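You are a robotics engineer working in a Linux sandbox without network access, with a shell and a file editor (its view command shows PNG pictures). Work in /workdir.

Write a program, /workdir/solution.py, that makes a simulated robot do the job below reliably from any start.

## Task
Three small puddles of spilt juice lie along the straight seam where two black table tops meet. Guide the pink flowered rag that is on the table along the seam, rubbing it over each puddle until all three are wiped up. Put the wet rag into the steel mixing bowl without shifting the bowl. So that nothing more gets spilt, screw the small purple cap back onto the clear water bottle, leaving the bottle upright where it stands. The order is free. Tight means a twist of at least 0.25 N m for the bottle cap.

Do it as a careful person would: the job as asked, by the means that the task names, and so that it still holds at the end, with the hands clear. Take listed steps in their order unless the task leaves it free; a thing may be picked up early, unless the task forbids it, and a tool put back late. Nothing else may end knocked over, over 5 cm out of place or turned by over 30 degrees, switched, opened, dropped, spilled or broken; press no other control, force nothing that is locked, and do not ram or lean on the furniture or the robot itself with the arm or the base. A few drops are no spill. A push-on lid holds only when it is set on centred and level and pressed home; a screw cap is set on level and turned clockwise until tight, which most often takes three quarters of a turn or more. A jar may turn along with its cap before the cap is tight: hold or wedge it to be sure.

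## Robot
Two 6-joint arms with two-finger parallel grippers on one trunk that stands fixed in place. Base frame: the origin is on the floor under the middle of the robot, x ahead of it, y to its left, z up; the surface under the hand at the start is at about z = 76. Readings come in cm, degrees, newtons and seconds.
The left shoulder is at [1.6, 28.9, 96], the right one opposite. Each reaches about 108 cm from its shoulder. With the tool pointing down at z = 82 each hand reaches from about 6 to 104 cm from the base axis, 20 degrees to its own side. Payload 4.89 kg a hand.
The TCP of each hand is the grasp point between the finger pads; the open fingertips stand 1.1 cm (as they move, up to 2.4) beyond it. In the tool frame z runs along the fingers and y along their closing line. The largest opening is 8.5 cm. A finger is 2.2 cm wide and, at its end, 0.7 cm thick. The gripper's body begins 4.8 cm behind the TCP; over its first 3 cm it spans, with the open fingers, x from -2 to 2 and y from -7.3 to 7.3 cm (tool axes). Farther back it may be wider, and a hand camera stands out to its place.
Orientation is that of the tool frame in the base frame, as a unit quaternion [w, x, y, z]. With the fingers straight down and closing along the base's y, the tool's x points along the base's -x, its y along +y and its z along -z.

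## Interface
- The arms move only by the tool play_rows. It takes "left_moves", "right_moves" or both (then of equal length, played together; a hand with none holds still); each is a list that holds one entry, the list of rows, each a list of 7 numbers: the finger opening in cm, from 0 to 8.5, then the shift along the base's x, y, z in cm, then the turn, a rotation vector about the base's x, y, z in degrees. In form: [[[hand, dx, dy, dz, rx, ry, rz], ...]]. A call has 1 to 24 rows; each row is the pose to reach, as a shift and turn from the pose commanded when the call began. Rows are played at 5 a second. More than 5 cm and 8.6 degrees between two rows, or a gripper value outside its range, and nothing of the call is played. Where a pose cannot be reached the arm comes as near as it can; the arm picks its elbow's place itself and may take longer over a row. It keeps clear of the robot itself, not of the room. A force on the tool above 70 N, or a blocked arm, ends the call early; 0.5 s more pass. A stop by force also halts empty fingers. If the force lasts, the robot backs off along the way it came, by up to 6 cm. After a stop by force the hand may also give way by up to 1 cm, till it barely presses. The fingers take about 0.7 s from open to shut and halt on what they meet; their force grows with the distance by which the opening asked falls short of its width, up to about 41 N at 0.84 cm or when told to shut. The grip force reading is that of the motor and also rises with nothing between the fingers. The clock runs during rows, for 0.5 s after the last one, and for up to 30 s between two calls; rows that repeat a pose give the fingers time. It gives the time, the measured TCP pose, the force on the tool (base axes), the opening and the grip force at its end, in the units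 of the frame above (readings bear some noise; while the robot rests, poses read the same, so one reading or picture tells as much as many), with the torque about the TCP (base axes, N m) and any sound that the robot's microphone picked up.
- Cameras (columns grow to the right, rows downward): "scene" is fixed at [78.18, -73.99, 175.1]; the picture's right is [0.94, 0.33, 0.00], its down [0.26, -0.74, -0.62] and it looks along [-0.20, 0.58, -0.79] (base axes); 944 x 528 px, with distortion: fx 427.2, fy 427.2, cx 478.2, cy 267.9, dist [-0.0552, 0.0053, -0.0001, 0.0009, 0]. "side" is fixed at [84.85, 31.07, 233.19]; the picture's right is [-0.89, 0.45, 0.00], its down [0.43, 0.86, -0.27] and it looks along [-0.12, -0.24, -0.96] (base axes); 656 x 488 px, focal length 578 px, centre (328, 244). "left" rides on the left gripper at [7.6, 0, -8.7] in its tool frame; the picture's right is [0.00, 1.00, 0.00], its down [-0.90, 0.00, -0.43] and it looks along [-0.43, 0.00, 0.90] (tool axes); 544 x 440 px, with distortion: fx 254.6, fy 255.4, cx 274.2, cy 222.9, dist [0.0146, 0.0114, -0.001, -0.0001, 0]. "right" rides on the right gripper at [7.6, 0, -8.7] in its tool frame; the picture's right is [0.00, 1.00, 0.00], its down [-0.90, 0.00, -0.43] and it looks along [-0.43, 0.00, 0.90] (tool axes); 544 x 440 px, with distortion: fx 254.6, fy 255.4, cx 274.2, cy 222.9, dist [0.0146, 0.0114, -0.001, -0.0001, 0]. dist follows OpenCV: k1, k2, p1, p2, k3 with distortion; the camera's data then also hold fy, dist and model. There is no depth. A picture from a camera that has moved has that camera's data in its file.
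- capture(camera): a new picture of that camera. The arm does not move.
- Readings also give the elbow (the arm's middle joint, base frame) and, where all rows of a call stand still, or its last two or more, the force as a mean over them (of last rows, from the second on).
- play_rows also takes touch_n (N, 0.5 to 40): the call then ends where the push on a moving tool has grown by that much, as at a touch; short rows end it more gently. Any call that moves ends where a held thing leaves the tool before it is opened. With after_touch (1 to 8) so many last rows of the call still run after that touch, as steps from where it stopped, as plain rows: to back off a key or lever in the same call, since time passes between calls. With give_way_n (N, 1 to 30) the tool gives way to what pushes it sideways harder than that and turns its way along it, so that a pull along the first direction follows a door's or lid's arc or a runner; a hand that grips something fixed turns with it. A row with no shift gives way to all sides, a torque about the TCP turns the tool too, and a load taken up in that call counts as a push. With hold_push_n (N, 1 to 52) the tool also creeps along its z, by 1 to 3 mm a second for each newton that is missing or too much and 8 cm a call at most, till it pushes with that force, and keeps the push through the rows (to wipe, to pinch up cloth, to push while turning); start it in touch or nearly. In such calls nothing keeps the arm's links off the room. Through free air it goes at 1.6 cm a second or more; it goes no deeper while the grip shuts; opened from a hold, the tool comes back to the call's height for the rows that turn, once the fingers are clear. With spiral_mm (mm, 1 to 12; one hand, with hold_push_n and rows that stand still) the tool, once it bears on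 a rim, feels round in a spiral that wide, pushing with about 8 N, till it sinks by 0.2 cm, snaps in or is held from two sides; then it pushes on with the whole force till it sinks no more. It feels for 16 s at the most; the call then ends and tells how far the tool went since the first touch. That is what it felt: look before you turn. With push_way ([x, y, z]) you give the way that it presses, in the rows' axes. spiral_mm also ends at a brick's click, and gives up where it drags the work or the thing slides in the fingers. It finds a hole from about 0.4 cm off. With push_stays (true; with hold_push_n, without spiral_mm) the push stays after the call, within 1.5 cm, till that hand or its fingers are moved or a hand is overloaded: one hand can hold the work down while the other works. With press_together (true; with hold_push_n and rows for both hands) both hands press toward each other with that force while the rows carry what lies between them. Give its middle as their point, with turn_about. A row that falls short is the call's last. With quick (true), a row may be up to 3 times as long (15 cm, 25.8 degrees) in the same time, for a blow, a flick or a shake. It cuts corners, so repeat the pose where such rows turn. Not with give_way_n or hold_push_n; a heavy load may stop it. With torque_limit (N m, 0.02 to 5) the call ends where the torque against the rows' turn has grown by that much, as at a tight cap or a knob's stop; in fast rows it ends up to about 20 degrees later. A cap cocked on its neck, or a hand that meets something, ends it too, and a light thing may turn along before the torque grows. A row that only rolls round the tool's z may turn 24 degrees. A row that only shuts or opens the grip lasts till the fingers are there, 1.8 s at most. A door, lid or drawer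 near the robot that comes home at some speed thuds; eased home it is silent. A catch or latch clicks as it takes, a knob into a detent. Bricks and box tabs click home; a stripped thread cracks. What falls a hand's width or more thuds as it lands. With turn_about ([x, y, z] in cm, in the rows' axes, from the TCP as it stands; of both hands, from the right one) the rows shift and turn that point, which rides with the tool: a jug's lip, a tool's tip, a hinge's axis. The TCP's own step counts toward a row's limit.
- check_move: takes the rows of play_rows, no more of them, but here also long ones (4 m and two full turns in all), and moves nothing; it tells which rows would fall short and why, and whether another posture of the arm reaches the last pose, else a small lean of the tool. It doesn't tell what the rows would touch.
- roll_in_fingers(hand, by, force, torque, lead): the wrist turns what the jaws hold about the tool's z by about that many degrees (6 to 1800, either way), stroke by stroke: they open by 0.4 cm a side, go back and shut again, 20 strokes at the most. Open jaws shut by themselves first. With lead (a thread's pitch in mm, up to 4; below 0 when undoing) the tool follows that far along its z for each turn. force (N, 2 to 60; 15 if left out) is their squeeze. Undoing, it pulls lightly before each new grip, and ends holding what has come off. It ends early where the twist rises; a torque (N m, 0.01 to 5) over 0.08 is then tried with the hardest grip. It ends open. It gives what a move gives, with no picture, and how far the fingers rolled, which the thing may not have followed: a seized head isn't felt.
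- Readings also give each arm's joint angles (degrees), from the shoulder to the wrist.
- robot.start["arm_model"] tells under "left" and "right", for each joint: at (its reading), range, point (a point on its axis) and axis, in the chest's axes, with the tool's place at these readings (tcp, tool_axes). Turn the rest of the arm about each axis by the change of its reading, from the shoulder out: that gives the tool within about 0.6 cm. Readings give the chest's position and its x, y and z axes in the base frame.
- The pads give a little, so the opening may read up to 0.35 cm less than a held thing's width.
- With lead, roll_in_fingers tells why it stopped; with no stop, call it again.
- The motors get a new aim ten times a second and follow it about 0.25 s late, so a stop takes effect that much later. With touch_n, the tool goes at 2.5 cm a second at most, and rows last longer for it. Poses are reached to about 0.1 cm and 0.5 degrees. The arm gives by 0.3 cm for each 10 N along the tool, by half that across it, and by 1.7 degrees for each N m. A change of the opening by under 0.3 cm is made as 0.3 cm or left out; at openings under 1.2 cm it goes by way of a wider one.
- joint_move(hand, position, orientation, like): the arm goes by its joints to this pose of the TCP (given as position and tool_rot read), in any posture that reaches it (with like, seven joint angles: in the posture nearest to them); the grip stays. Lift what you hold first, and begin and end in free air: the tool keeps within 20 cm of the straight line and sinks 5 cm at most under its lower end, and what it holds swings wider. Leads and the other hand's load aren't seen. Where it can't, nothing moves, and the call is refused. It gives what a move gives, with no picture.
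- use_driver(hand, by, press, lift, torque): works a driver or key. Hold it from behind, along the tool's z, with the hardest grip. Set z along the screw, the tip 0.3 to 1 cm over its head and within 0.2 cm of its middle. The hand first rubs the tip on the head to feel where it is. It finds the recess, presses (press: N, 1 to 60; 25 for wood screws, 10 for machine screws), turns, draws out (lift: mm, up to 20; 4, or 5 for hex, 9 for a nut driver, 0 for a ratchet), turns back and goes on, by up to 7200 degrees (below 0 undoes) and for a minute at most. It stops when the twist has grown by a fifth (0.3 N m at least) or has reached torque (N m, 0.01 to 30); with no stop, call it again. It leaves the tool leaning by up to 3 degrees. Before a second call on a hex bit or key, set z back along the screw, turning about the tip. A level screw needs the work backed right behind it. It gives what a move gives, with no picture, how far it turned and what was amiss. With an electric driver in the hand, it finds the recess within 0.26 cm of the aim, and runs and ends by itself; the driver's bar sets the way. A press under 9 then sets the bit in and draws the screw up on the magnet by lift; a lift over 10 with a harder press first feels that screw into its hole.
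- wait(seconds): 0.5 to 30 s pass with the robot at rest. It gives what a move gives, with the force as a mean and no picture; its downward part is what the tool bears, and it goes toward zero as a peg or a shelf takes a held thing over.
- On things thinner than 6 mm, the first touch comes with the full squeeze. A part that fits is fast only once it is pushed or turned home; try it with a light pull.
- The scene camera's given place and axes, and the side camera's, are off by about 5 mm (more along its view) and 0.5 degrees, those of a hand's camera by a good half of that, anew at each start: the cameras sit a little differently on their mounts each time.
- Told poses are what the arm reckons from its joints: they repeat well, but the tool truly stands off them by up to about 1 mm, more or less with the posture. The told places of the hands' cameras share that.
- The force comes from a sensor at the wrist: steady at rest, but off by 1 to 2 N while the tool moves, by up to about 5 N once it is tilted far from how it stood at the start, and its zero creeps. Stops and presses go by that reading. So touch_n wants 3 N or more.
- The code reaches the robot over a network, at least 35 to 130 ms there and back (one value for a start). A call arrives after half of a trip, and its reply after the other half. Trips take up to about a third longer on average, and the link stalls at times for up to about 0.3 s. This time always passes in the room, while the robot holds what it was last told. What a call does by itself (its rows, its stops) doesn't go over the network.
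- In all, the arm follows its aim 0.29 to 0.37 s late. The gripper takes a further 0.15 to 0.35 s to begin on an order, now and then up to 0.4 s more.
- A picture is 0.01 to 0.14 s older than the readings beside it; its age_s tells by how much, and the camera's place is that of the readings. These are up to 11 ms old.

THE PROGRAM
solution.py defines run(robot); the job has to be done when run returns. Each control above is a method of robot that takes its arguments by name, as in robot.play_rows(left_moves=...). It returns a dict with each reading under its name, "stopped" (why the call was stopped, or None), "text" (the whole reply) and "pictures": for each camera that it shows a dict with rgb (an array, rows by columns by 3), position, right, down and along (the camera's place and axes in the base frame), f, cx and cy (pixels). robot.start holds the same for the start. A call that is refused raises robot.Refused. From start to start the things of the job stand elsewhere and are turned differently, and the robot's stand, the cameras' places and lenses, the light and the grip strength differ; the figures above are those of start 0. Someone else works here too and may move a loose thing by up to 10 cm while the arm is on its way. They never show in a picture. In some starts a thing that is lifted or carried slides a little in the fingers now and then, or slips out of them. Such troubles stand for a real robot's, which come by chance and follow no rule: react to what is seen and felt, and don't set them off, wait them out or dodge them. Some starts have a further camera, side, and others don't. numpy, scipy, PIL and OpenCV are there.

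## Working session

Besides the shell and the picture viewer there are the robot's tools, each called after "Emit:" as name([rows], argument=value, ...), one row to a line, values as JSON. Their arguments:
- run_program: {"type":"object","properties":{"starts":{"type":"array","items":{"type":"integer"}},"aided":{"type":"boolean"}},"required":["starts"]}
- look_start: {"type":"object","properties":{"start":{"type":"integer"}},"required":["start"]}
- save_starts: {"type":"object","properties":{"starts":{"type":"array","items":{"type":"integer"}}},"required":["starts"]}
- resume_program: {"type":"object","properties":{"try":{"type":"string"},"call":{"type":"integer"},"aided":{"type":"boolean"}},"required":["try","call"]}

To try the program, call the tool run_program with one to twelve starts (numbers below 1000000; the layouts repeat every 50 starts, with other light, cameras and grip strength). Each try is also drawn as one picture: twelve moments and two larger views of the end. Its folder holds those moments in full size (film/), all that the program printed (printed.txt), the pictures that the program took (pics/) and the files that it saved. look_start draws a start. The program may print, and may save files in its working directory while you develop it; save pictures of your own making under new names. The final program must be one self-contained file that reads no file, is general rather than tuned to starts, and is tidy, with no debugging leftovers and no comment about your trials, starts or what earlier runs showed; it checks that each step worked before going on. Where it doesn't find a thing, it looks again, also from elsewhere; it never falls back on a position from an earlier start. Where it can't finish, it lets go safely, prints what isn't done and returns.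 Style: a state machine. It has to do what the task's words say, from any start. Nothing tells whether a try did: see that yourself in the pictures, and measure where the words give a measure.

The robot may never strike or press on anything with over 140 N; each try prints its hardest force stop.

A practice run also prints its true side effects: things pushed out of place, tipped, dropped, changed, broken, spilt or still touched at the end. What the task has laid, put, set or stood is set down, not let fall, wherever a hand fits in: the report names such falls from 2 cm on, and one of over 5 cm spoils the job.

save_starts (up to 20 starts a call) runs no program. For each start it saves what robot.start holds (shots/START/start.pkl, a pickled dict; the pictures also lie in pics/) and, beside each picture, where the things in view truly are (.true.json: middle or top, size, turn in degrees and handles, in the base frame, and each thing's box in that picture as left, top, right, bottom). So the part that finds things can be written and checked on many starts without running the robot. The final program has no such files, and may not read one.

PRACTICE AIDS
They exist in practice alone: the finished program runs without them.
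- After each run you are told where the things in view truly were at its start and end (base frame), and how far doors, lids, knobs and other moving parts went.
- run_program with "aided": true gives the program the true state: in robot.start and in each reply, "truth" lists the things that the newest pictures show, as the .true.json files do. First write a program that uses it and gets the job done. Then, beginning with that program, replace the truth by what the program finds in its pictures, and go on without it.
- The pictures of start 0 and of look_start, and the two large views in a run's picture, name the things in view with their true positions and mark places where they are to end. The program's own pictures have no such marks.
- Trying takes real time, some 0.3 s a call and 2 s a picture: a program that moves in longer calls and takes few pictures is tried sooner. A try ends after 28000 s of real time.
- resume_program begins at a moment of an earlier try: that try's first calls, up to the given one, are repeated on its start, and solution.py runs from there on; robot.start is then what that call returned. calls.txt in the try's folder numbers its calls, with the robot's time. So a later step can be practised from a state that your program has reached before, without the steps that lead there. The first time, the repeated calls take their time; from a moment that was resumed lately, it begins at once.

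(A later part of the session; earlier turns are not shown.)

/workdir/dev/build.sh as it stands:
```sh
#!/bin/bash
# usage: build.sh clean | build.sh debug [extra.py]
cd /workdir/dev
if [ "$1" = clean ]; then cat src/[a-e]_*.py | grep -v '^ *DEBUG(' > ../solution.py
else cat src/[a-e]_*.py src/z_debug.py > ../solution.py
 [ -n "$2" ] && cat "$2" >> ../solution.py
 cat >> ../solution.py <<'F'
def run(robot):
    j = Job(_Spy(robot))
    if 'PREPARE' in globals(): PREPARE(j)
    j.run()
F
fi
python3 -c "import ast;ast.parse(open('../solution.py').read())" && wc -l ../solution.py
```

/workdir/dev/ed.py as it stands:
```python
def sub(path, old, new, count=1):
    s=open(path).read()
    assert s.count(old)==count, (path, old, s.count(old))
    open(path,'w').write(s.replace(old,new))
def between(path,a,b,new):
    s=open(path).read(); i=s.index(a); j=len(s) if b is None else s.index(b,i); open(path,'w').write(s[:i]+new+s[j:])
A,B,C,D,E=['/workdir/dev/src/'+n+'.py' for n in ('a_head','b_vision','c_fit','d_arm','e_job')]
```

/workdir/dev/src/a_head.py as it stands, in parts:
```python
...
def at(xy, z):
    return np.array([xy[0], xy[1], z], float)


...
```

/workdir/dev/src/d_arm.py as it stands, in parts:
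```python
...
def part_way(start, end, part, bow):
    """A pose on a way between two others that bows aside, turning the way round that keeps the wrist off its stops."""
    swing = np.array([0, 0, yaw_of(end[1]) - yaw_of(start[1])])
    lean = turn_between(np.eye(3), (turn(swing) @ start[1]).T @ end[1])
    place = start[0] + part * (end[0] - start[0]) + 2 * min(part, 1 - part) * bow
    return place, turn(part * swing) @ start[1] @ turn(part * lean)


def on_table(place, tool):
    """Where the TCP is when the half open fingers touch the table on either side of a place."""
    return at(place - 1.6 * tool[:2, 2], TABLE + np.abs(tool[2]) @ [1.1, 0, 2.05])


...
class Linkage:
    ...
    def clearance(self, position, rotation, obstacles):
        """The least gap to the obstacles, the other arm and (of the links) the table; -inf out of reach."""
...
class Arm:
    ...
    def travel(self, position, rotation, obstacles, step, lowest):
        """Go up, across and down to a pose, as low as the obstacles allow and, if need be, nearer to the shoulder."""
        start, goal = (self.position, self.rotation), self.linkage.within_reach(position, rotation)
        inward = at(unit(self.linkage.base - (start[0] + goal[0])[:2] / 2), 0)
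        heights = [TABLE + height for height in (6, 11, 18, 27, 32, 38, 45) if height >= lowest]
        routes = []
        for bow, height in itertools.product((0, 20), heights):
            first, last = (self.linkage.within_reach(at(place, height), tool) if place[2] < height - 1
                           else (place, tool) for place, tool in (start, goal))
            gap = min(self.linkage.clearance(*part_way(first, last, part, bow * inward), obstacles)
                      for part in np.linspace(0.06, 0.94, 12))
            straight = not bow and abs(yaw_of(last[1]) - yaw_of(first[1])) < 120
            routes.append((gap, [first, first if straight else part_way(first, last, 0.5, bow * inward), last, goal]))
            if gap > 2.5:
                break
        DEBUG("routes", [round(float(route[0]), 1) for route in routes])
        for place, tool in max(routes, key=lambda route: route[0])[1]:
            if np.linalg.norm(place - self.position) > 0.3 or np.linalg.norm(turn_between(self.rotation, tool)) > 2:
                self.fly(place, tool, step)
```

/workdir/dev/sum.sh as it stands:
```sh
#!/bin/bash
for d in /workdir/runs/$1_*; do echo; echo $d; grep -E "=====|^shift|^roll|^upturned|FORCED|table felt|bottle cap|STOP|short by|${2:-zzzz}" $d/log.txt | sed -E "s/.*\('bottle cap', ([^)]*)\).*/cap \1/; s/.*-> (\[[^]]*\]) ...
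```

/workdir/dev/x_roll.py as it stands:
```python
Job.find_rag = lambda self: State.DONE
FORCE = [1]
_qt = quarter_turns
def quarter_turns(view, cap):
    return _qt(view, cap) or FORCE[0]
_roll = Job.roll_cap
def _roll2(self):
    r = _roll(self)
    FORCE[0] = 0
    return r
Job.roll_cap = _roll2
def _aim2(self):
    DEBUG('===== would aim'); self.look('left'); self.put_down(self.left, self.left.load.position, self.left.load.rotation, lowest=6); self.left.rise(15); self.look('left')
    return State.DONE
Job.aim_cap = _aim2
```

```bash
cd /workdir/runs; tail -12 030_start49/log.txt | cut -c1-330; echo; grep -B14 '===== find_bottle' 030_start6/log.txt | tail -30 | cut -c1-300; echo; grep -A8 'shift right \[58.183' 030_start22/log.txt | cut -c1-250
```

```text
===== roll_cap
roll right [73. 15.] -60 1
routes [14.5]
routes [-inf, -inf, -inf, -inf, -inf, -inf, -inf, -inf]
[39] 56.4 r 5x[5.2, 0.0, 0.0, 18.55, 2.59, -3.05, 0.0]  -> [72.98, 15.08, 102.97] yaw 75.0 lean [3.3, 2.7] F [-0.1, 0.0, 0.0] T [-0.03, 0.0, -0.02] w 5.21 g 0.1 
[40] 59.0 r 9x[5.2, -4.55, -3.97, 0.03, 0.54, 18.06, -64.68]  -> [68.45, 11.05, 103.02] yaw 10.6 lean [-10.6, 7.8] F [-0.1, 0.2, 0.4] T [-0.06, -0.02, 0.03] w 5.21 g 0.1 
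[41] 60.6 r 10x[5.2, 4.55, 3.95, -0.02, 12.1, 47.42, -61.27]  -> [69.85, 12.36, 102.97] yaw -9.8 lean [-21.1, 18.2] F [-0.7, 0.1, 0.2] T [-0.04, -0.11, 0.03] w 5.21 g 0.0  right hand out of reach, approached as far as the arm can: row 4 (row 4: joint 3 at its end (1 is at the shoulder); short by 0.5 cm and 4.0 degrees)
[42] 62.1 r 4x[5.2, -1.4, -1.31, 0.05, -4.54, -16.49, 21.64]  -> [68.51, 11.05, 103.01] yaw 10.4 lean [-10.7, 7.6] F [0.0, 0.5, 0.0] T [-0.07, -0.02, 0.02] w 5.21 g 0.1 
routes [14.5]
routes [14.5]
[43] 63.3 r 2x[5.2, 0.0, 0.0, 4.99, 0.0, 0.0, 0.0]  -> [68.46, 11.09, 108.04] yaw 10.8 lean [-10.5, 7.6] F [-0.5, 0.0, 0.1] T [-0.02, -0.05, -0.01] w 5.21 g 0.0 
[44] 67.0 r 15x[5.2, -30.46, -53.09, 15.96, -8.62, -9.89, -10.0]  -> [37.97, -42.02, 123.99] yaw 0.1 lean [0.1, 0.3] F [0.2, 0.2, 0.5] T [-0.05, 0.03, -0.01] w 5.21 g 0.1 

routes [14.5]
[102] 161.1 r 2x[5.2, 3.0, -4.01, -0.03, -0.32, 0.1, -0.03]  -> [53.9, -23.02, 102.92] yaw -30.6 lean [-40.8, 23.3] F [2.4, 0.0, 0.6] T [-0.05, 0.12, 0.13] w 5.21 g 0.1 
[103] 162.8 r 5x[5.2, 0.11, 0.07, -21.9, 0.26, -0.32, 0.01]  -> [54.05, -22.91, 81.09] yaw -29.9 lean [-40.9, 23.4] F [2.6, 0.3, 0.6] T [-0.05, 0.12, 0.18] w 5.21 g 0.0 
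[104] capture right ('spare flower', [96.3, -42.1, 76.7], None, None) ('steel mixing', [66.6, 0.6, 82.2], -171.0, 0) ('water bottle', [92.2, 41.1, 87.8], 38.0, 0) ('bottle cap', [49.1, -19.6, 76.7], 45.0, 180)
cap seen [ 49.049 -20.081] [array([ 49.128, -20.104])]
[105] 165.4 r 5x[5.2, -3.79, 2.15, -0.01, -0.09, -0.23, -0.19] {'touch_n': 6} -> [50.28, -20.76, 81.06] yaw -29.9 lean [-40.8, 23.3] F [3.0, 0.4, 0.5] T [-0.05, 0.14, 0.2] w 5.21 g 0.1 
[106] 167.2 r 5x[5.2, -0.02, 0.0, -2.23, 0.0, 0.0, 0.0] {'touch_n': 3} -> [50.31, -20.79, 78.87] yaw -29.9 lean [-40.7, 23.4] F [2.5, 0.3, 1.1] T [-0.09, 0.08, 0.2] w 5.21 g 0.1 
[107] 169.0 r 10x[5.2, -0.05, 0.03, -1.99, 0.0, 0.0, 0.0] {'touch_n': 3} -> [50.27, -20.72, 78.07] yaw -30.0 lean [-40.7, 23.4] F [2.6, 0.3, 1.9] T [-0.04, 0.1, 0.18] w 5.21 g 0.3 STOP stopped in row 6 (right hand): the force on the tool changed by as much as was asked; the commanded pose now l
table felt -0.006898943237544586
[108] 169.9 r 1x[5.2, 0.0, 0.0, 0.42, 0.0, 0.0, 0.0]  -> [50.27, -20.73, 78.49] yaw -29.9 lean [-40.7, 23.4] F [2.7, 0.0, 0.3] T [-0.02, 0.15, 0.15] w 5.21 g 0.1 
[109] 172.1 r 4x[0.0, 0.0, 0.0, 0.0, 0.0, 0.0, 0.0]  -> [50.27, -20.73, 78.49] yaw -29.9 lean [-40.7, 23.4] F [2.5, 0.1, 0.2] T [-0.02, 0.15, 0.15] w 3.05 g 39.7 
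routes [5.0]
[110] 173.5 r 2x[0.0, 0.0, 0.0, 3.51, 0.0, 0.0, 0.0]  -> [50.27, -20.7, 82.02] yaw -29.8 lean [-40.5, 23.4] F [2.6, 0.2, 0.0] T [-0.02, 0.17, 0.15] w 0.0 g 28.8 STOP stopped in row 2 (right hand): the held thing left the tool; the commanded pose is now the measured one
===== find_bottle
--
[173] 258.2 r 5x[5.2, 0.06, -0.03, -21.91, -0.21, -0.46, -0.04]  -> [56.01, -26.06, 81.05] yaw -29.8 lean [-40.7, 23.6] F [2.7, 0.0, 0.5] T [-0.03, 0.14, 0.18] w 5.23 g 0.1 
[174] capture right ('spare flower', [96.3, -42.1, 76.7], None, None) ('steel mixing', [66.6, 0.6, 82.2], -171.0, 0) ('water bottle', [92.2, 41.1, 87.8], 38.0, 0) ('bottle cap', [51.1, -22.8, 77.6], 60.0, 90)
cap seen [ 50.983 -23.175] [array([ 50.625, -23.   ])]
[175] 260.9 r 5x[5.2, -4.25, 2.4, 0.03, -0.21, -0.09, 0.03] {'touch_n': 6} -> [51.73, -23.71, 81.09] yaw -30.2 lean [-40.4, 23.3] F [2.6, -0.1, 0.5] T [0.01, 0.11, 0.14] w 5.23 g 0.0 
[176] 262.7 r 5x[5.2, 0.03, 0.05, -2.26, 0.0, 0.0, 0.0] {'touch_n': 3} -> [51.71, -23.69, 78.86] yaw -30.2 lean [-40.4, 23.3] F [2.3, 0.4, 1.0] T [-0.1, 0.06, 0.18] w 5.23 g 0.1 
[177] 264.5 r 10x[5.2, 0.05, 0.03, -1.98, 0.0, 0.0, 0.0] {'touch_n': 3} -> [51.78, -23.61, 78.07] yaw -30.1 lean [-40.5, 23.3] F [2.1, -0.1, 1.8] T [0.01, 0.09, 0.13] w 5.23 g 0.1 STOP stopped in row 6 (right hand): the force on the tool changed by as much as was asked; the commanded pose now l
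table felt -0.006898943237544586
[178] 265.5 r 1x[5.2, 0.0, 0.0, 0.42, 0.0, 0.0, 0.0]  -> [51.78, -23.6, 78.48] yaw -30.2 lean [-40.4, 23.3] F [2.3, 0.1, 0.3] T [-0.02, 0.13, 0.12] w 5.23 g 0.0 
[179] 267.6 r 4x[0.0, 0.0, 0.0, 0.0, 0.0, 0.0, 0.0]  -> [51.78, -23.6, 78.48] yaw -30.2 lean [-40.4, 23.3] F [2.3, 0.4, 0.4] T [-0.05, 0.13, 0.16] w 3.05 g 40.0 
routes [7.7]
[180] 268.8 r 2x[0.0, 0.0, 0.0, 3.52, 0.0, 0.0, 0.0]  -> [51.77, -23.62, 82.0] yaw -30.2 lean [-40.5, 23.2] F [3.0, 0.1, 0.4] T [-0.03, 0.17, 0.16] w 3.05 g 40.2 
[181] 272.0 r 12x[0.0, -1.56, 1.15, 0.0, -44.62, -77.67, 0.07]  -> [50.2, -22.48, 82.08] yaw -30.2 lean [28.5, -16.4] F [-0.9, 0.2, 0.8] T [0.0, -0.03, 0.03] w 3.05 g 39.3 
[182] 272.9 r 1x[0.0, 0.01, 0.01, -1.37, -0.11, 0.1, 0.1]  -> [50.2, -22.47, 80.65] yaw -30.2 lean [28.4, -16.4] F [-1.1, -0.3, 1.2] T [0.07, -0.03, 0.1] w 3.05 g 39.5 
[183] 274.6 r 14x[0.0, 0.01, -0.0, -3.44, 0.0, 0.0, 0.0] {'touch_n': 3} -> [50.21, -22.47, 79.14] yaw -30.2 lean [28.4, -16.4] F [-1.1, 0.0, 1.2] T [0.04, -0.03, 0.07] w 0.0 g 29.8 STOP stopped in row 7 (right hand): the held thing left the tool; the commanded pose is now the measured one
===== find_bottle

shift right [58.183 25.728] -0.0 [57. 25.] 1
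[60] 76.2 r 3x[5.2, 0.24, 0.12, -2.88, 0.0, -0.11, 0.34] {'touch_n': 6} -> [58.14, 25.74, 81.11] yaw 0.2 lean [-0.1, -0.0] F [-0.7, -0.1, 0.3] T [0.02, -0.1, 0.0] w 5.24 g 0.0 
[61] 77.8 r 5x[5.2, 0.04, -0.01, -2.31, 0.0, 0.0, 0.0] {'touch_n': 3} -> [58.24, 25.74, 78.74] yaw 0.2 lean [-0.1, -0.0] F [-0.1, 0.1, 0.3] T [-0.02, 0.01, 0.0] w 5.24 g 0.1 
[62] 79.5 r 10x[5.2, -0.06, -0.01, -1.89, 0.0, 0.0, 0.0] {'touch_n': 3} -> [58.24, 25.7, 78.03] yaw 0.2 lean [-0.1, -0.0] F [0.3, 0.0, 1.0] T [0.0, 0.05, 0.01] w 5.24 g 0.0 STOP stopped in row 6 (right hand): the force on the tool changed by as much 
table felt -0.01999999999999602
[63] 80.4 r 1x[5.2, 0.0, 0.0, 0.42, 0.0, 0.0, 0.0]  -> [58.21, 25.72, 78.45] yaw 0.2 lean [-0.1, -0.0] F [-0.5, -0.5, 0.1] T [0.08, -0.07, -0.01] w 5.24 g 0.1 
[64] 82.6 r 4x[0.0, 0.0, 0.0, 0.0, 0.0, 0.0, 0.0]  -> [58.21, 25.71, 78.44] yaw 0.2 lean [-0.1, -0.0] F [-0.5, -0.4, -0.1] T [0.06, -0.07, 0.0] w 0.0 g 32.5 
[65] 84.7 r 4x[5.2, 0.0, 0.0, 0.0, 0.0, 0.0, 0.0]  -> [58.21, 25.72, 78.44] yaw 0.2 lean [-0.1, -0.0] F [-0.5, -0.2, -0.1] T [0.04, -0.06, -0.01] w 5.24 g 0.1 
===== find_cap
```

```bash
cd /workdir/dev; python3 - <<'P'
from ed import *
sub(D,'at(place - 1.6 * tool[:2, 2],','at(place - 1.1 * tool[:2, 2],')
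sub(D,'''            gap = min(self.linkage.clearance(*part_way(first, last, part, bow * inward), obstacles)
                      for part in np.linspace(0.06, 0.94, 12))
''','''            gaps = np.array([self.linkage.clearance(*part_way(first, last, part, bow * inward), obstacles)
                             for part in np.linspace(0.06, 0.94, 12)])
            gap = gaps[np.isfinite(gaps)].min(initial=3.0) - np.isinf(gaps).sum()
''')
P
./build.sh debug x_roll.py
```

```text
1390 ../solution.py
```

Emit:
run_program(starts=[6,49,15,28], aided=true)

```text
start 6: the program ran to its end; ended at 401 s after 265 calls; force stops 0; side effects: none; picture: runs/031_start6/film.png
truly, at the start (base frame, cm): spare flowered rag middle [96.3, -42.1, 76.7], its own corners [[97.7, -27.9, 76.1], [90.5, -42.9, 76.2], [94.2, -55.9, 76.2], [99.5, -40.6, 78.5]], 41% lying open; steel mixing bowl middle [66.6, 0.6, 82.2], turned -171.0 degrees; water bottle middle [92.2, 41.1, 87.8], turned 38.0 degrees; bucket lid middle [60.6, 50.3, 103.8], turned 90.0 degrees; bottle cap middle [62.0, 22.0, 76.7], turned 90.0 degrees
truly, at the end (base frame, cm): spare flowered rag middle [96.3, -42.1, 76.7], its own corners [[97.7, -27.9, 76.1], [90.5, -42.9, 76.2], [94.2, -55.9, 76.2], [99.5, -40.6, 78.5]], 41% lying open; steel mixing bowl middle [66.6, 0.6, 82.2], turned -171.0 degrees; water bottle middle [92.2, 41.1, 87.8], turned 38.0 degrees; bottle cap middle [50.9, -16.6, 76.7], turned 119.0 degrees
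truly, parts that move: carton lid turns from 0 (shut) to 115 (open) degrees: -0 at the start, -0 to -0 on the way, -0 at the end
Something slipped out of the fingers at ROLL_CAP; looking for it.
Not done: the cap is not screwed tight onto the bottle; the puddles are not wiped up; the rag is not in the bowl.

start 49: the program ran to its end; ended at 136 s after 85 calls; force stops 0; side effects: bottle/cap tipped; picture: runs/031_start49/film.png
truly, at the start (base frame, cm): spare flowered rag middle [91.3, -37.1, 76.7], its own corners [[92.7, -22.9, 76.1], [85.5, -37.9, 76.2], [89.2, -50.9, 76.2], [94.5, -35.6, 78.5]], 41% lying open; steel mixing bowl middle [50.2, 5.8, 82.2], turned -77.0 degrees; water bottle middle [87.2, 46.1, 87.8], turned 38.0 degrees; bottle cap middle [57.0, 27.0, 76.7], turned 90.0 degrees; bucket lid middle [55.6, 55.3, 103.8], turned 90.0 degrees; birthday candle pack middle [76.7, 25.8, 76.9], turned 90.0 degrees
truly, at the end (base frame, cm): spare flowered rag middle [91.3, -37.1, 76.7], its own corners [[92.7, -22.9, 76.1], [85.5, -37.9, 76.2], [89.2, -50.9, 76.2], [94.5, -35.6, 78.5]], 41% lying open; steel mixing bowl middle [50.2, 5.8, 82.2], turned -77.0 degrees; water bottle middle [87.2, 46.1, 87.8], turned 38.0 degrees; bucket lid middle [55.6, 55.3, 103.8], turned 90.0 degrees; red bucket middle [55.6, 55.3, 88.8], turned 90.0 degrees
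truly, parts that move: carton lid turns from 0 (shut) to 115 (open) degrees: -0 at the start, -0 to -0 on the way, -0 at the end
Giving up at ROLL_CAP: the right arm is held up.
Not done: the cap is not screwed tight onto the bottle; the puddles are not wiped up; the rag is not in the bowl.

start 15: the program ran to its end; ended at 302 s after 195 calls; force stops 0; side effects: none; picture: runs/031_start15/film.png
truly, at the start (base frame, cm): spare flowered rag middle [96.3, -42.1, 76.7], its own corners [[97.7, -27.9, 76.1], [90.5, -42.9, 76.2], [94.2, -55.9, 76.2], [99.5, -40.6, 78.5]], 41% lying open; steel mixing bowl middle [63.3, 1.3, 82.2], turned -176.0 degrees; water bottle middle [92.2, 41.1, 87.8], turned 38.0 degrees; bucket lid middle [60.6, 50.3, 103.8], turned 90.0 degrees; bottle cap middle [62.0, 22.0, 76.7], turned 90.0 degrees; red bucket middle [60.6, 50.3, 88.8], turned 90.0 degrees
truly, at the end (base frame, cm): spare flowered rag middle [96.3, -42.1, 76.7], its own corners [[97.7, -27.9, 76.1], [90.5, -42.9, 76.2], [94.2, -55.9, 76.2], [99.5, -40.6, 78.5]], 41% lying open; steel mixing bowl middle [63.3, 1.3, 82.2], turned -176.0 degrees; water bottle middle [92.2, 41.1, 87.8], turned 38.0 degrees; bottle cap middle [85.3, -4.7, 76.7], turned 150.0 degrees; torn wrapper middle [87.1, 11.4, 76.0], its own corners [[89.1, 7.7, 76.0], [87.9, 15.4, 76.0], [85.1, 15.0, 76.1], [86.3, 7.3, 76.0]], 100% lying open; tape dispenser middle [106.9, 5.0, 81.1], turned 124.0 degrees; fondant heart middle [107.4, -12.2, 76.1], turned -175.0 degrees; birthday candle pack middle [81.7, 20.9, 76.9], turned 90.0 degrees; front old tape scrap middle [112.1, 4.1, 78.8], turned -146.0 degrees; cake scraper middle [109.7, -26.3, 76.2], turned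 90.0 degrees
truly, parts that move: carton lid turns from 0 (shut) to 115 (open) degrees: -0 at the start, -0 to -0 on the way, -0 at the end
Not done: the cap is not screwed tight onto the bottle; the puddles are not wiped up; the rag is not in the bowl.

start 28: the program ran to its end; ended at 234 s after 148 calls; force stops 0; side effects: none; picture: runs/031_start28/film.png
truly, at the start (base frame, cm): spare flowered rag middle [96.3, -42.1, 76.7], its own corners [[97.7, -27.9, 76.1], [90.5, -42.9, 76.2], [94.2, -55.9, 76.2], [99.5, -40.6, 78.5]], 41% lying open; steel mixing bowl middle [59.2, -1.2, 82.2], turned 164.0 degrees; water bottle middle [92.2, 41.1, 87.8], turned 38.0 degrees; bucket lid middle [60.6, 50.3, 103.8], turned 90.0 degrees; bottle cap middle [62.0, 22.0, 76.7], turned 90.0 degrees
truly, at the end (base frame, cm): spare flowered rag middle [96.3, -42.1, 76.7], its own corners [[97.7, -27.9, 76.1], [90.5, -42.9, 76.2], [94.2, -55.9, 76.2], [99.5, -40.6, 78.5]], 41% lying open; steel mixing bowl middle [59.2, -1.2, 82.2], turned 164.0 degrees; water bottle middle [92.2, 41.1, 87.8], turned 38.0 degrees; bottle cap middle [83.2, 1.4, 76.7], turned 115.0 degrees; torn wrapper middle [87.1, 11.3, 76.0], its own corners [[89.1, 7.7, 76.0], [87.9, 15.4, 76.0], [85.1, 15.0, 76.1], [86.3, 7.3, 76.0]], 100% lying open; rear old tape scrap middle [99.5, 4.4, 79.0], turned 34.0 degrees; birthday candle pack middle [81.7, 20.8, 76.9], turned 90.0 degrees; tape dispenser middle [106.9, 4.9, 81.1], turned 124.0 degrees; front old tape scrap middle [112.1, 4.0, 78.8], turned -146.0 degrees; fondant heart middle [107.4, -12.2, 76.1], turned -175.0 degrees; cake scraper middle [109.7, -26.4, 76.2], turned 90.0 degrees
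truly, parts that move: carton lid turns from 0 (shut) to 115 (open) degrees: -0 at the start, -0 to -0 on the way, -0 at the end
Not done: the cap is not screwed tight onto the bottle; the puddles are not wiped up; the rag is not in the bowl.
```

```bash
/workdir/dev/sum.sh 031 | sed -E 's/table felt [-0-9.e]*\|//g'
```

```text
/workdir/runs/031_start15

 survey|
 find_bottle|
 find_cap|
 shift_cap|cap [62.0, 22.0, 76.7], 90.0, 0|upturned [3.09 3.18] -0.01|cap [62.0, 22.0, 76.7], 90.0, 0|shift right [61.84  21.905] -29.999999999999996 [ 85. -11.] 1|
 roll_cap|roll right [ 85. -11.] -90 1|cap [85.1, -10.9, 76.7], 135.0, 0|
 find_cap|cap [85.2, -11.8, 77.6], -180.0, 90|
 shift_cap|cap [85.2, -11.8, 77.6], -180.0, 90|upturned [3.35 1.9 ] -0.02|cap [85.2, -11.8, 77.6], -180.0, 90|shift right [ 85.536 -11.746] 29.999999999999996 [ 85. -11.] 1|
 roll_cap|roll right [ 85. -11.] -90 1|cap [84.5, -11.3, 77.6], -150.0, 90|
 find_cap|cap [84.5, -10.6, 76.7], -178.0, 180|
 shift_cap|cap [84.5, -10.6, 76.7], -178.0, 180|upturned [3.15 3.35] 0.12|cap [84.5, -10.6, 76.7], -178.0, 180|upturned [3.55 3.2 ] 0.46|shift right [ 84.579 -10.644] 105.00000000000001 [ 85. -11.] 2|
 roll_cap|roll right [ 85. -11.] -90 2|cap [84.9, -10.9, 76.7], -163.0, 180|
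 roll_cap|roll right [ 85. -11.] -90 1|cap [85.4, -11.0, 77.6], -180.0, 90|
 find_cap|cap [86.0, -10.9, 76.7], 135.0, 0|
 shift_cap|cap [86.0, -10.9, 76.7], 135.0, 0|upturned [3.32 3.22] -0.01|cap [86.0, -10.9, 76.7], 135.0, 0|upturned [3.35 3.2 ] 0.0|shift right [ 85.939 -11.031] 29.999999999999996 [85. -5.] 0|
 take_cap|cap [85.1, -4.9, 76.7], 149.0, 0|upturned [3.36 3.25] -0.0|cap [85.1, -4.9, 76.7], 149.0, 0|upturned [3.71 3.25] 0.0|cap [85.2, -4.7, 76.7], 149.0, 0|
 would aim|cap [85.2, -4.7, 80.7], 149.0, 1|cap [85.3, -4.7, 76.7], 150.0, 0|
/workdir/runs/031_start28

 survey|
 find_bottle|
 find_cap|
 shift_cap|cap [62.0, 22.0, 76.7], 90.0, 0|upturned [3.04 3.22] 0.01|cap [62.0, 22.0, 76.7], 90.0, 0|shift right [61.983 22.209] -45.00000000000001 [83.  1.] 1|
 roll_cap|roll right [83.  1.] -60 1|cap [83.1, 1.1, 76.7], -165.0, 0|
 find_cap|cap [84.3, 0.8, 77.5], -150.0, 90|
 take_cap|cap [84.3, 0.8, 77.5], -150.0, 90|upturned [3.21 1.83] 0.0|cap [84.3, 0.8, 77.5], -150.0, 90|
 shift_cap|cap [84.3, 0.8, 77.5], -150.0, 90|shift right [84.51   0.779] -45.00000000000001 [83.  1.] 1|
 roll_cap|roll right [83.  1.] -60 1|cap [82.6, 0.9, 77.6], -57.0, 90|
 roll_cap|roll right [83.  1.] -60 1|cap [83.8, 1.5, 77.6], 29.0, 90|
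 find_cap|cap [83.2, 1.3, 76.7], 115.0, 0|
 take_cap|cap [83.2, 1.3, 76.7], 115.0, 0|upturned [3.2 3.2] -0.0|cap [83.2, 1.3, 76.7], 115.0, 0|upturned [3.2 3.2] 0.01|cap [83.3, 1.4, 76.7], 115.0, 0|
 would aim|cap [83.3, 1.3, 80.7], 115.0, 0|cap [83.2, 1.4, 76.7], 115.0, 0|
/workdir/runs/031_start49

 survey|
 find_bottle|cap [57.0, 27.0, 76.7], 90.0, 0|
 find_cap|
 shift_cap|cap [57.0, 27.0, 76.7], 90.0, 0|upturned [3.2  3.19] 0.01|cap [57.0, 27.0, 76.7], 90.0, 0|shift right [57.021 27.238] -59.99999999999999 [73. 15.] 1|
 roll_cap|roll right [73. 15.] -60 1|cap [73.1, 15.1, 76.7], -134.0, 0|
 find_cap|cap [73.2, 14.3, 77.6], -150.0, 90|
 shift_cap|cap [73.2, 14.3, 77.6], -150.0, 90|upturned [3.34 2.03] 0.02|cap [73.2, 14.3, 77.6], -150.0, 90|shift right [73.126 14.413] 165.0 [75.  9.] 1|
 roll_cap|roll right [75.  9.] -60 1|[82] 130.4 r 14x[5.2, 16.08, 11.89, 0.0, 4.23, 31.47, -102.64]  -> [64.04, 0.84, 102.95] yaw 15.6 lean [-33.6,|
/workdir/runs/031_start6

 survey|
 find_bottle|
 find_cap|
 shift_cap|cap [62.0, 22.0, 76.7], 90.0, 0|upturned [3.04 3.22] -0.0|cap [62.0, 22.0, 76.7], 90.0, 0|shift right [62.049 21.512] -29.999999999999996 [ 49. -17.] 1|
 roll_cap|roll right [ 49. -17.] -30 1|cap [48.6, -17.0, 76.7], 125.0, 0|
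 find_cap|cap [49.8, -17.2, 77.6], 60.0, 90|
 take_cap|cap [49.8, -17.2, 77.6], 60.0, 90|upturned [3.26 2.06] 0.0|cap [49.8, -17.2, 77.6], 60.0, 90|
 shift_cap|cap [49.8, -17.2, 77.6], 60.0, 90|shift right [ 50.561 -17.581] -0.0 [ 51. -17.] 1|
 roll_cap|roll right [ 51. -17.] -30 1|cap [48.8, -17.1, 77.6], 4.0, 90|
 roll_cap|roll right [ 51. -17.] -30 1|cap [52.0, -15.4, 77.6], 58.0, 90|
 find_cap|cap [50.8, -16.8, 76.7], -37.0, 180|
 take_cap|cap [50.8, -16.8, 76.7], -37.0, 180|upturned [3.02 2.93] 0.04|cap [50.8, -16.8, 76.7], -37.0, 180|upturned [3.   3.55] 0.25|
 shift_cap|cap [50.8, -16.8, 76.7], -37.0, 180|shift right [ 51.107 -17.187] 15.000000000000002 [ 51. -17.] 2|
 roll_cap|roll right [ 51. -17.] -30 2|cap [50.8, -17.0, 76.7], -36.0, 180|
 find_bottle|cap [51.7, -17.4, 76.7], -30.0, 180|
 find_cap|cap [51.7, -17.4, 76.7], -30.0, 180|
 take_cap|cap [51.7, -17.4, 76.7], -30.0, 180|upturned [2.9  3.15] 0.06|cap [51.7, -17.4, 76.7], -30.0, 180|upturned [3.   3.55] 0.27|
 shift_cap|cap [51.7, -17.4, 76.7], -30.0, 180|shift right [ 52.028 -17.755] 15.000000000000002 [ 51. -17.] 2|
 roll_cap|roll right [ 51. -17.] -30 2|cap [50.8, -17.0, 76.7], -32.0, 180|
 roll_cap|roll right [ 51. -17.] -30 1|cap [50.8, -17.2, 77.6], -119.0, 90|
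 find_cap|cap [50.8, -16.6, 76.7], 119.0, 0|
 take_cap|cap [50.8, -16.6, 76.7], 119.0, 0|upturned [3.11 3.18] 0.0|cap [50.8, -16.6, 76.7], 119.0, 0|upturned [3.05 3.5 ] 0.02|cap [50.8, -16.6, 76.7], 119.0, 0|
 would aim|cap [50.8, -16.5, 80.7], 119.0, 0|cap [50.9, -16.6, 76.7], 119.0, 0|
```

```bash
cd /workdir; wc -l dev/src/*.py; cat dev/src/a_head.py dev/src/b_vision.py
```

```text
   63 dev/src/a_head.py
  235 dev/src/b_vision.py
  137 dev/src/c_fit.py
  233 dev/src/d_arm.py
  669 dev/src/e_job.py
   34 dev/src/z_debug.py
 1371 total
"""Wipe up three puddles with the rag, put the rag into the bowl and screw the cap onto the bottle.

Lengths are in cm, angles in degrees, forces in N and twists in N m, all in the robot's base frame.
"""
import collections
import enum
import itertools

import cv2
import numpy as np
from scipy.optimize import least_squares
from scipy.spatial.distance import cdist
from scipy.spatial.transform import Rotation

TABLE = 76.0
WORK_AREA = (25.0, 115.0, -85.0, 75.0)

# Sizes of the things; heights are measured from the table.
CAP_RADIUS, CAP_HEIGHT = 1.52, 1.4
BOWL_RADIUS, BOWL_HEIGHT = 12.75, 12.4
BUCKET_RADIUS, BUCKET_HEIGHT = 14.3, 27.0
BOTTLE_RADIUS, BOTTLE_HEIGHT = 3.25, 23.5
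BAND_FOOT, LABEL_FOOT, LABEL_TOP = 7.8, 9.5, 14.7
SEAT_DEPTH = 0.8     # how far the cap sinks over the neck before it rests on the thread
FINGERTIPS = 2.3     # how far the nearly shut fingers reach beyond the TCP


def unit(vector):
    return np.asarray(vector, float) / np.linalg.norm(vector)


def at(xy, z):
    return np.array([xy[0], xy[1], z], float)


def heading(degrees):
    """Level unit vectors with the given bearings."""
    angle = np.radians(degrees)
    return np.stack([np.cos(angle), np.sin(angle), np.zeros_like(angle)], -1)


def around(xy, half):
    return xy[0] - half, xy[0] + half, xy[1] - half, xy[1] + half


def grid(area, cell, z):
    xs, ys = np.meshgrid(np.arange(area[0], area[1], cell), np.arange(area[2], area[3], cell))
    return np.dstack([xs, ys, np.full_like(xs, z)])


def disc(radius):
    size = 2 * int(round(radius)) + 1
    return cv2.getStructuringElement(cv2.MORPH_ELLIPSE, (size, size))


class Stuck(Exception):
    """A part of the job can't be finished."""


class Slipped(Exception):
    """The fingers have lost what they held."""


# ---------------------------------------------------------------- seeing

class View:
    """A picture with its camera. Its tones (purple, warm, light) are relative to the table top's."""

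    def __init__(self, picture):
        self.origin = np.array(picture["position"], float)
        self.axes = np.array([picture[key] for key in ("right", "down", "along")], float)
        self.focal = np.array([picture["f"], picture.get("fy", picture["f"])], float)
        self.centre = np.array([picture["cx"], picture["cy"]], float)
        self.lens = np.zeros(5) if picture.get("dist") is None else np.array(picture["dist"], float)
        self.rgb = cv2.GaussianBlur(picture["rgb"].astype(np.float32), (0, 0), 0.6)
        red, green, blue = cv2.split(np.log(self.rgb + 8))
        self.tones = np.dstack([(red + blue) / 2 - green, red - blue, (red + green + blue) / 3])
        top = self.sample(grid((40, 100, -70, 50), 1.0, TABLE)).reshape(-1, 3)
        top = top[(abs(top[:, 0]) < 0.1) & (abs(top[:, 1]) < 0.3) & (abs(top[:, 2] - 4.4) < 0.55)]
        self.tones -= np.median(top, 0) if len(top) > 100 else np.float32([0, 0, 4.4])

    def project(self, points):
        local = (np.asarray(points, float) - self.origin) @ self.axes.T
        depth = np.maximum(local[..., 2], 1e-6)
        x, y = local[..., 0] / depth, local[..., 1] / depth
        r2 = np.minimum(x * x + y * y, 3.0)
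        k1, k2, p1, p2, k3 = self.lens
        gain = 1 + r2 * (k1 + r2 * (k2 + r2 * k3))
        bent = np.stack([x * gain + 2 * p1 * x * y + p2 * (r2 + 2 * x * x),
                         y * gain + 2 * p2 * x * y + p1 * (r2 + 2 * y * y)], -1)
        return np.where((r2 < 3.0)[..., None], bent * self.focal + self.centre, -1000.0)

    def pixels(self, places, image=None):
        """The tones (or another image's values) at a 2-D array of pixel places; NaN off the picture."""
        image = self.tones if image is None else image
        return cv2.remap(image, places.astype(np.float32), None, cv2.INTER_LINEAR,
                         borderMode=cv2.BORDER_CONSTANT, borderValue=(np.nan,) * 4)

    def sample(self, points):
        return self.pixels(self.project(points))

    def sharpness(self, xy):
        """Pixels per cm at a place on the table."""
        return self.focal[0] / np.linalg.norm(at(xy, TABLE) - self.origin)


def is_juice(tones):
    purple, warm, light = np.moveaxis(tones, -1, 0)
    return (warm > 0.4) & (purple > -0.2) & (purple < 0.04) & (light > 0.05)


def is_purple(tones):
    purple, warm, light = np.moveaxis(tones, -1, 0)
    glare = np.clip(light / 0.6, 0, 1)
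    return (purple > 0.17 - 0.07 * glare) & (warm > -0.5) & (warm < 0.25)


def is_pink(tones):
    purple, warm, light = np.moveaxis(tones, -1, 0)
    return (purple > 0.07) & (purple < 0.55) & (warm > -0.05) & (warm < 0.85) & (light > 0.15)


def is_red(tones):
    return (tones[..., 0] > 0.55) & (tones[..., 1] > 1.0)


def patches(mask, points):
    """Yield each connected patch of a mask over a grid as (its cells, middle, area, length / width)."""
    cell = points[0, 1, 0] - points[0, 0, 0]
    count, labels, stats, _ = cv2.connectedComponentsWithStats(mask.astype(np.uint8))
    for label in range(1, count):
        area = stats[label, cv2.CC_STAT_AREA] * cell ** 2
        if area > 2.0:
            cells = labels == label
            xy = points[cells][:, :2]
            narrow, long = np.linalg.eigvalsh(np.cov(xy.T)) + cell ** 2 / 12
            yield cells, xy.mean(0), area, np.sqrt(long / narrow)


def agree(sightings, within):
    """Merge (place, weight) sightings that lie close together; the best supported come first."""
    groups = []
    for place, weight in sorted(sightings, key=lambda sighting: -sighting[1]):
        near = [group for group in groups if np.linalg.norm(group[0][0] - place) < within]
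        if near:
            near[0].append((place, weight))
        else:
            groups.append([(place, weight)])
    merged = [(np.average([p for p, _ in group], 0, [w ** 2 for _, w in group]), sum(w for _, w in group))
              for group in groups]
    return sorted(merged, key=lambda sighting: -sighting[1])


def find_puddles(views):
    """The middles of three juice-coloured patches in a row, the nearest first, or None."""
    points = grid(WORK_AREA, 0.33, TABLE)
    sightings = []
    for view in views:
        tones = view.sample(points)
        juice = is_juice(tones)
        glint = (tones[..., 2] > 0.6) & (abs(tones[..., 0]) < 0.08)
        wet = cv2.morphologyEx((juice | glint).astype(np.uint8), cv2.MORPH_OPEN, disc(2))
        for cells, middle, area, stretch in patches(wet, points):
            if 5 < area < 45 and stretch < 2 and juice[cells].mean() > 0.15:
                sightings.append((middle, juice[cells].mean() * min(view.sharpness(middle), 6)))
    best, most = None, 0
    for trio in itertools.combinations(agree(sightings, 3.0)[:8], 3):
        row = np.array([place for place, _ in trio])
        _, spread, ways = np.linalg.svd(row - row.mean(0))
        row = row[np.argsort(row @ ways[0] * np.sign(ways[0, 0]))]
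        gaps = np.linalg.norm(np.diff(row, axis=0), axis=1)
        support = sum(weight for _, weight in trio)
        if spread[1] < 1.5 and 4 < gaps.min() and gaps.max() < 22 and support > most:
            best, most = row, support
    return best


def rag_patches(view):
    """Yield the pink patches that may be the rag as (middle, area, points, their distance from the hem)."""
    points = grid(WORK_AREA, 0.5, TABLE + 1.5)
    tones = view.sample(points)
    cloth = cv2.morphologyEx(is_pink(tones).astype(np.uint8), cv2.MORPH_CLOSE, disc(3))
    cloth = cv2.morphologyEx(cloth, cv2.MORPH_OPEN, disc(3))
    for cells, middle, area, stretch in patches(cloth, points):
        purple, warm, _ = tones[cells].T
        violet, salmon = np.mean((purple > 0.22) & (warm < 0.35)), np.mean((purple < 0.22) & (warm > 0.25))
        if 35 < area < 700 and stretch < 3.5 and violet > 0.1 and salmon > 0.05:
            outline = cv2.findContours(cells.astype(np.uint8), cv2.RETR_EXTERNAL, cv2.CHAIN_APPROX_SIMPLE)[0]
            solid = cv2.fillPoly(np.zeros(cells.shape, np.uint8), outline, 1)
            inset = cv2.distanceTransform(solid, cv2.DIST_L2, 5) * 0.5
            yield middle, area, points[solid > 0], inset[solid > 0]


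def find_rag(views):
    """The middle of the rag, or None."""
    found = agree([(middle, np.sqrt(area)) for view in views for middle, area, _, _ in rag_patches(view)], 9.0)
    return found[0][0] if found else None


def best_cell(scores, points):
    row, column = np.unravel_index(np.argmax(scores), scores.shape)
    return points[row, column, :2], scores[row, column]


def ring_kernel(inner, outer, cell):
    reach = np.arange(-int(outer / cell) - 1, int(outer / cell) + 2) * cell
    radius = np.hypot(*np.meshgrid(reach, reach))
    kernel = ((radius >= inner) & (radius <= outer)).astype(np.float32)
    return kernel / kernel.sum()


def find_bowl(views):
    """The middle of the bowl, from its rim, a thin bright circle, or None."""
    cell = 0.4
    points = grid(WORK_AREA, cell, TABLE + BOWL_HEIGHT)
    shares = []
    for view in views:
        tones = view.sample(points)
        steel = (abs(tones[..., 0]) < 0.15) & (abs(tones[..., 1]) < 0.45)
        ridge = cv2.morphologyEx(np.nan_to_num(tones[..., 2], nan=5.0), cv2.MORPH_TOPHAT, disc(3))
        line = cv2.dilate((np.clip(ridge / 0.25, 0, 1) * steel).astype(np.float32), disc(1))
        on, inside, outside = (cv2.filter2D(line, -1, ring_kernel(radius - 0.3, radius + 0.3, cell),
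                                            borderType=cv2.BORDER_CONSTANT)
                               for radius in BOWL_RADIUS + np.array([0, -2.0, 2.0]))
        shares.append(on - (inside + outside) / 2)
    place, _ = best_cell(sum(cv2.GaussianBlur(share, (0, 0), 2) for share in shares), points)
    near = np.linalg.norm(points[..., :2] - place, axis=-1) < 2.5
    sightings = [best_cell(share * near, points) for share in shares]
    sightings = [(xy, share * view.sharpness(xy)) for (xy, share), view in zip(sightings, views) if share > 0.3]
    return agree(sightings, 5.0)[0][0] if sightings else None


def find_bucket(views):
    """The middle of the big red bucket, from the edge of its lid, or None."""
    points = grid(WORK_AREA, 0.5, TABLE + BUCKET_HEIGHT - 0.7)
    score = 0
    for view in views:
        tones = view.sample(points)
        red = is_red(tones).astype(np.float32)
        other = np.isfinite(tones[..., 0]).astype(np.float32) - red
        lid, edge, beyond = (cv2.filter2D(image, -1, ring_kernel(inner, outer, 0.5), borderType=cv2.BORDER_CONSTANT)
                             for image, inner, outer in ((red - 3 * other, 0, BUCKET_RADIUS),
                                                         (red, BUCKET_RADIUS - 2, BUCKET_RADIUS),
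                                                         (red, BUCKET_RADIUS, BUCKET_RADIUS + 2)))
        score = score + np.maximum(edge - beyond + 0.3 * lid, 0)
    place, best = best_cell(score, points)
    return place if best > 0.5 else None


def cap_sightings(view):
    """Yield each small, round, lone purple patch on the table as (place, weight)."""
    points = grid(WORK_AREA, 0.25, TABLE + 0.6 * CAP_HEIGHT)
    tones = view.sample(points)
    coloured = (tones[..., 0] > 0.12) & ((tones[..., 1] < 0.1) | is_pink(tones))
    for cells, middle, area, stretch in patches(is_purple(tones), points):
        _, warm, light = np.median(tones[cells], 0)
        if 3.5 < area < 20 and stretch < 2.6 and warm < 0.08 and light > -0.8:
            beside = abs(np.linalg.norm(points[..., :2] - middle, axis=-1) - 3.7) < 0.7
            if coloured[beside].mean() < 0.2:
                yield middle, min(view.sharpness(middle), 8) / stretch


def find_caps(views):
    """The places on the table where the cap may lie, the likeliest first."""
    return [place for place, _ in agree([sighting for view in views for sighting in cap_sightings(view)], 3.0)]


def label_scores(view, points):
    """How much a bottle standing at each point would match: a purple band below a cream label."""
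    towards = np.degrees(np.arctan2(view.origin[1] - points[..., 1], view.origin[0] - points[..., 0]))

    def share(test, heights, sides=(-40, 0, 40), radius=BOTTLE_RADIUS):
        return np.mean([test(view.sample(points + radius * heading(towards + side) + [0, 0, height]))
                        for height, side in itertools.product(heights, sides)], 0)

    def cream(tones):
        purple, warm, light = np.moveaxis(tones, -1, 0)
        return (abs(purple) < 0.12) & (warm > 0.1) & (warm < 0.65) & (light > 0.1)

    band = share(lambda t: np.clip(np.nan_to_num(t[..., 0]) / 0.2, 0, 1) * (t[..., 1] < 0.45), [BAND_FOOT + 0.7])
    label = share(cream, np.linspace(LABEL_FOOT + 1, LABEL_TOP - 0.8, 4))
    clear = share(lambda t: (abs(t[..., 0]) < 0.12) & (t[..., 1] < 0.25), [BAND_FOOT - 2.5, BAND_FOOT - 5])
    flowered = share(is_pink, [BAND_FOOT, LABEL_FOOT + 2, LABEL_TOP], (-90, 90), BOTTLE_RADIUS + 2)
    return band * label * clear * (flowered < 0.3)


def find_bottle(views, ruled_out=()):
    """The place where the bottle stands, or None."""
    points = grid(WORK_AREA, 0.5, TABLE)
    allowed = np.all([np.linalg.norm(points[..., :2] - place, axis=-1) > 4 for place in ruled_out], 0)
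    scores = [(label_scores(view, points) * allowed).astype(np.float32) for view in views]
    place, _ = best_cell(sum(cv2.GaussianBlur(cv2.dilate(score, disc(2)), (0, 0), 1.5) for score in scores), points)
    near = np.linalg.norm(points[..., :2] - place, axis=-1) < 3.0
    sightings = [best_cell(cv2.GaussianBlur(score, (0, 0), 0.7) * near, points) for score in scores]
    sightings = [(xy, score * view.sharpness(xy)) for (xy, score), view in zip(sightings, views) if score > 0.2]
    return agree(sightings, 6.0)[0][0] if sightings else None
```

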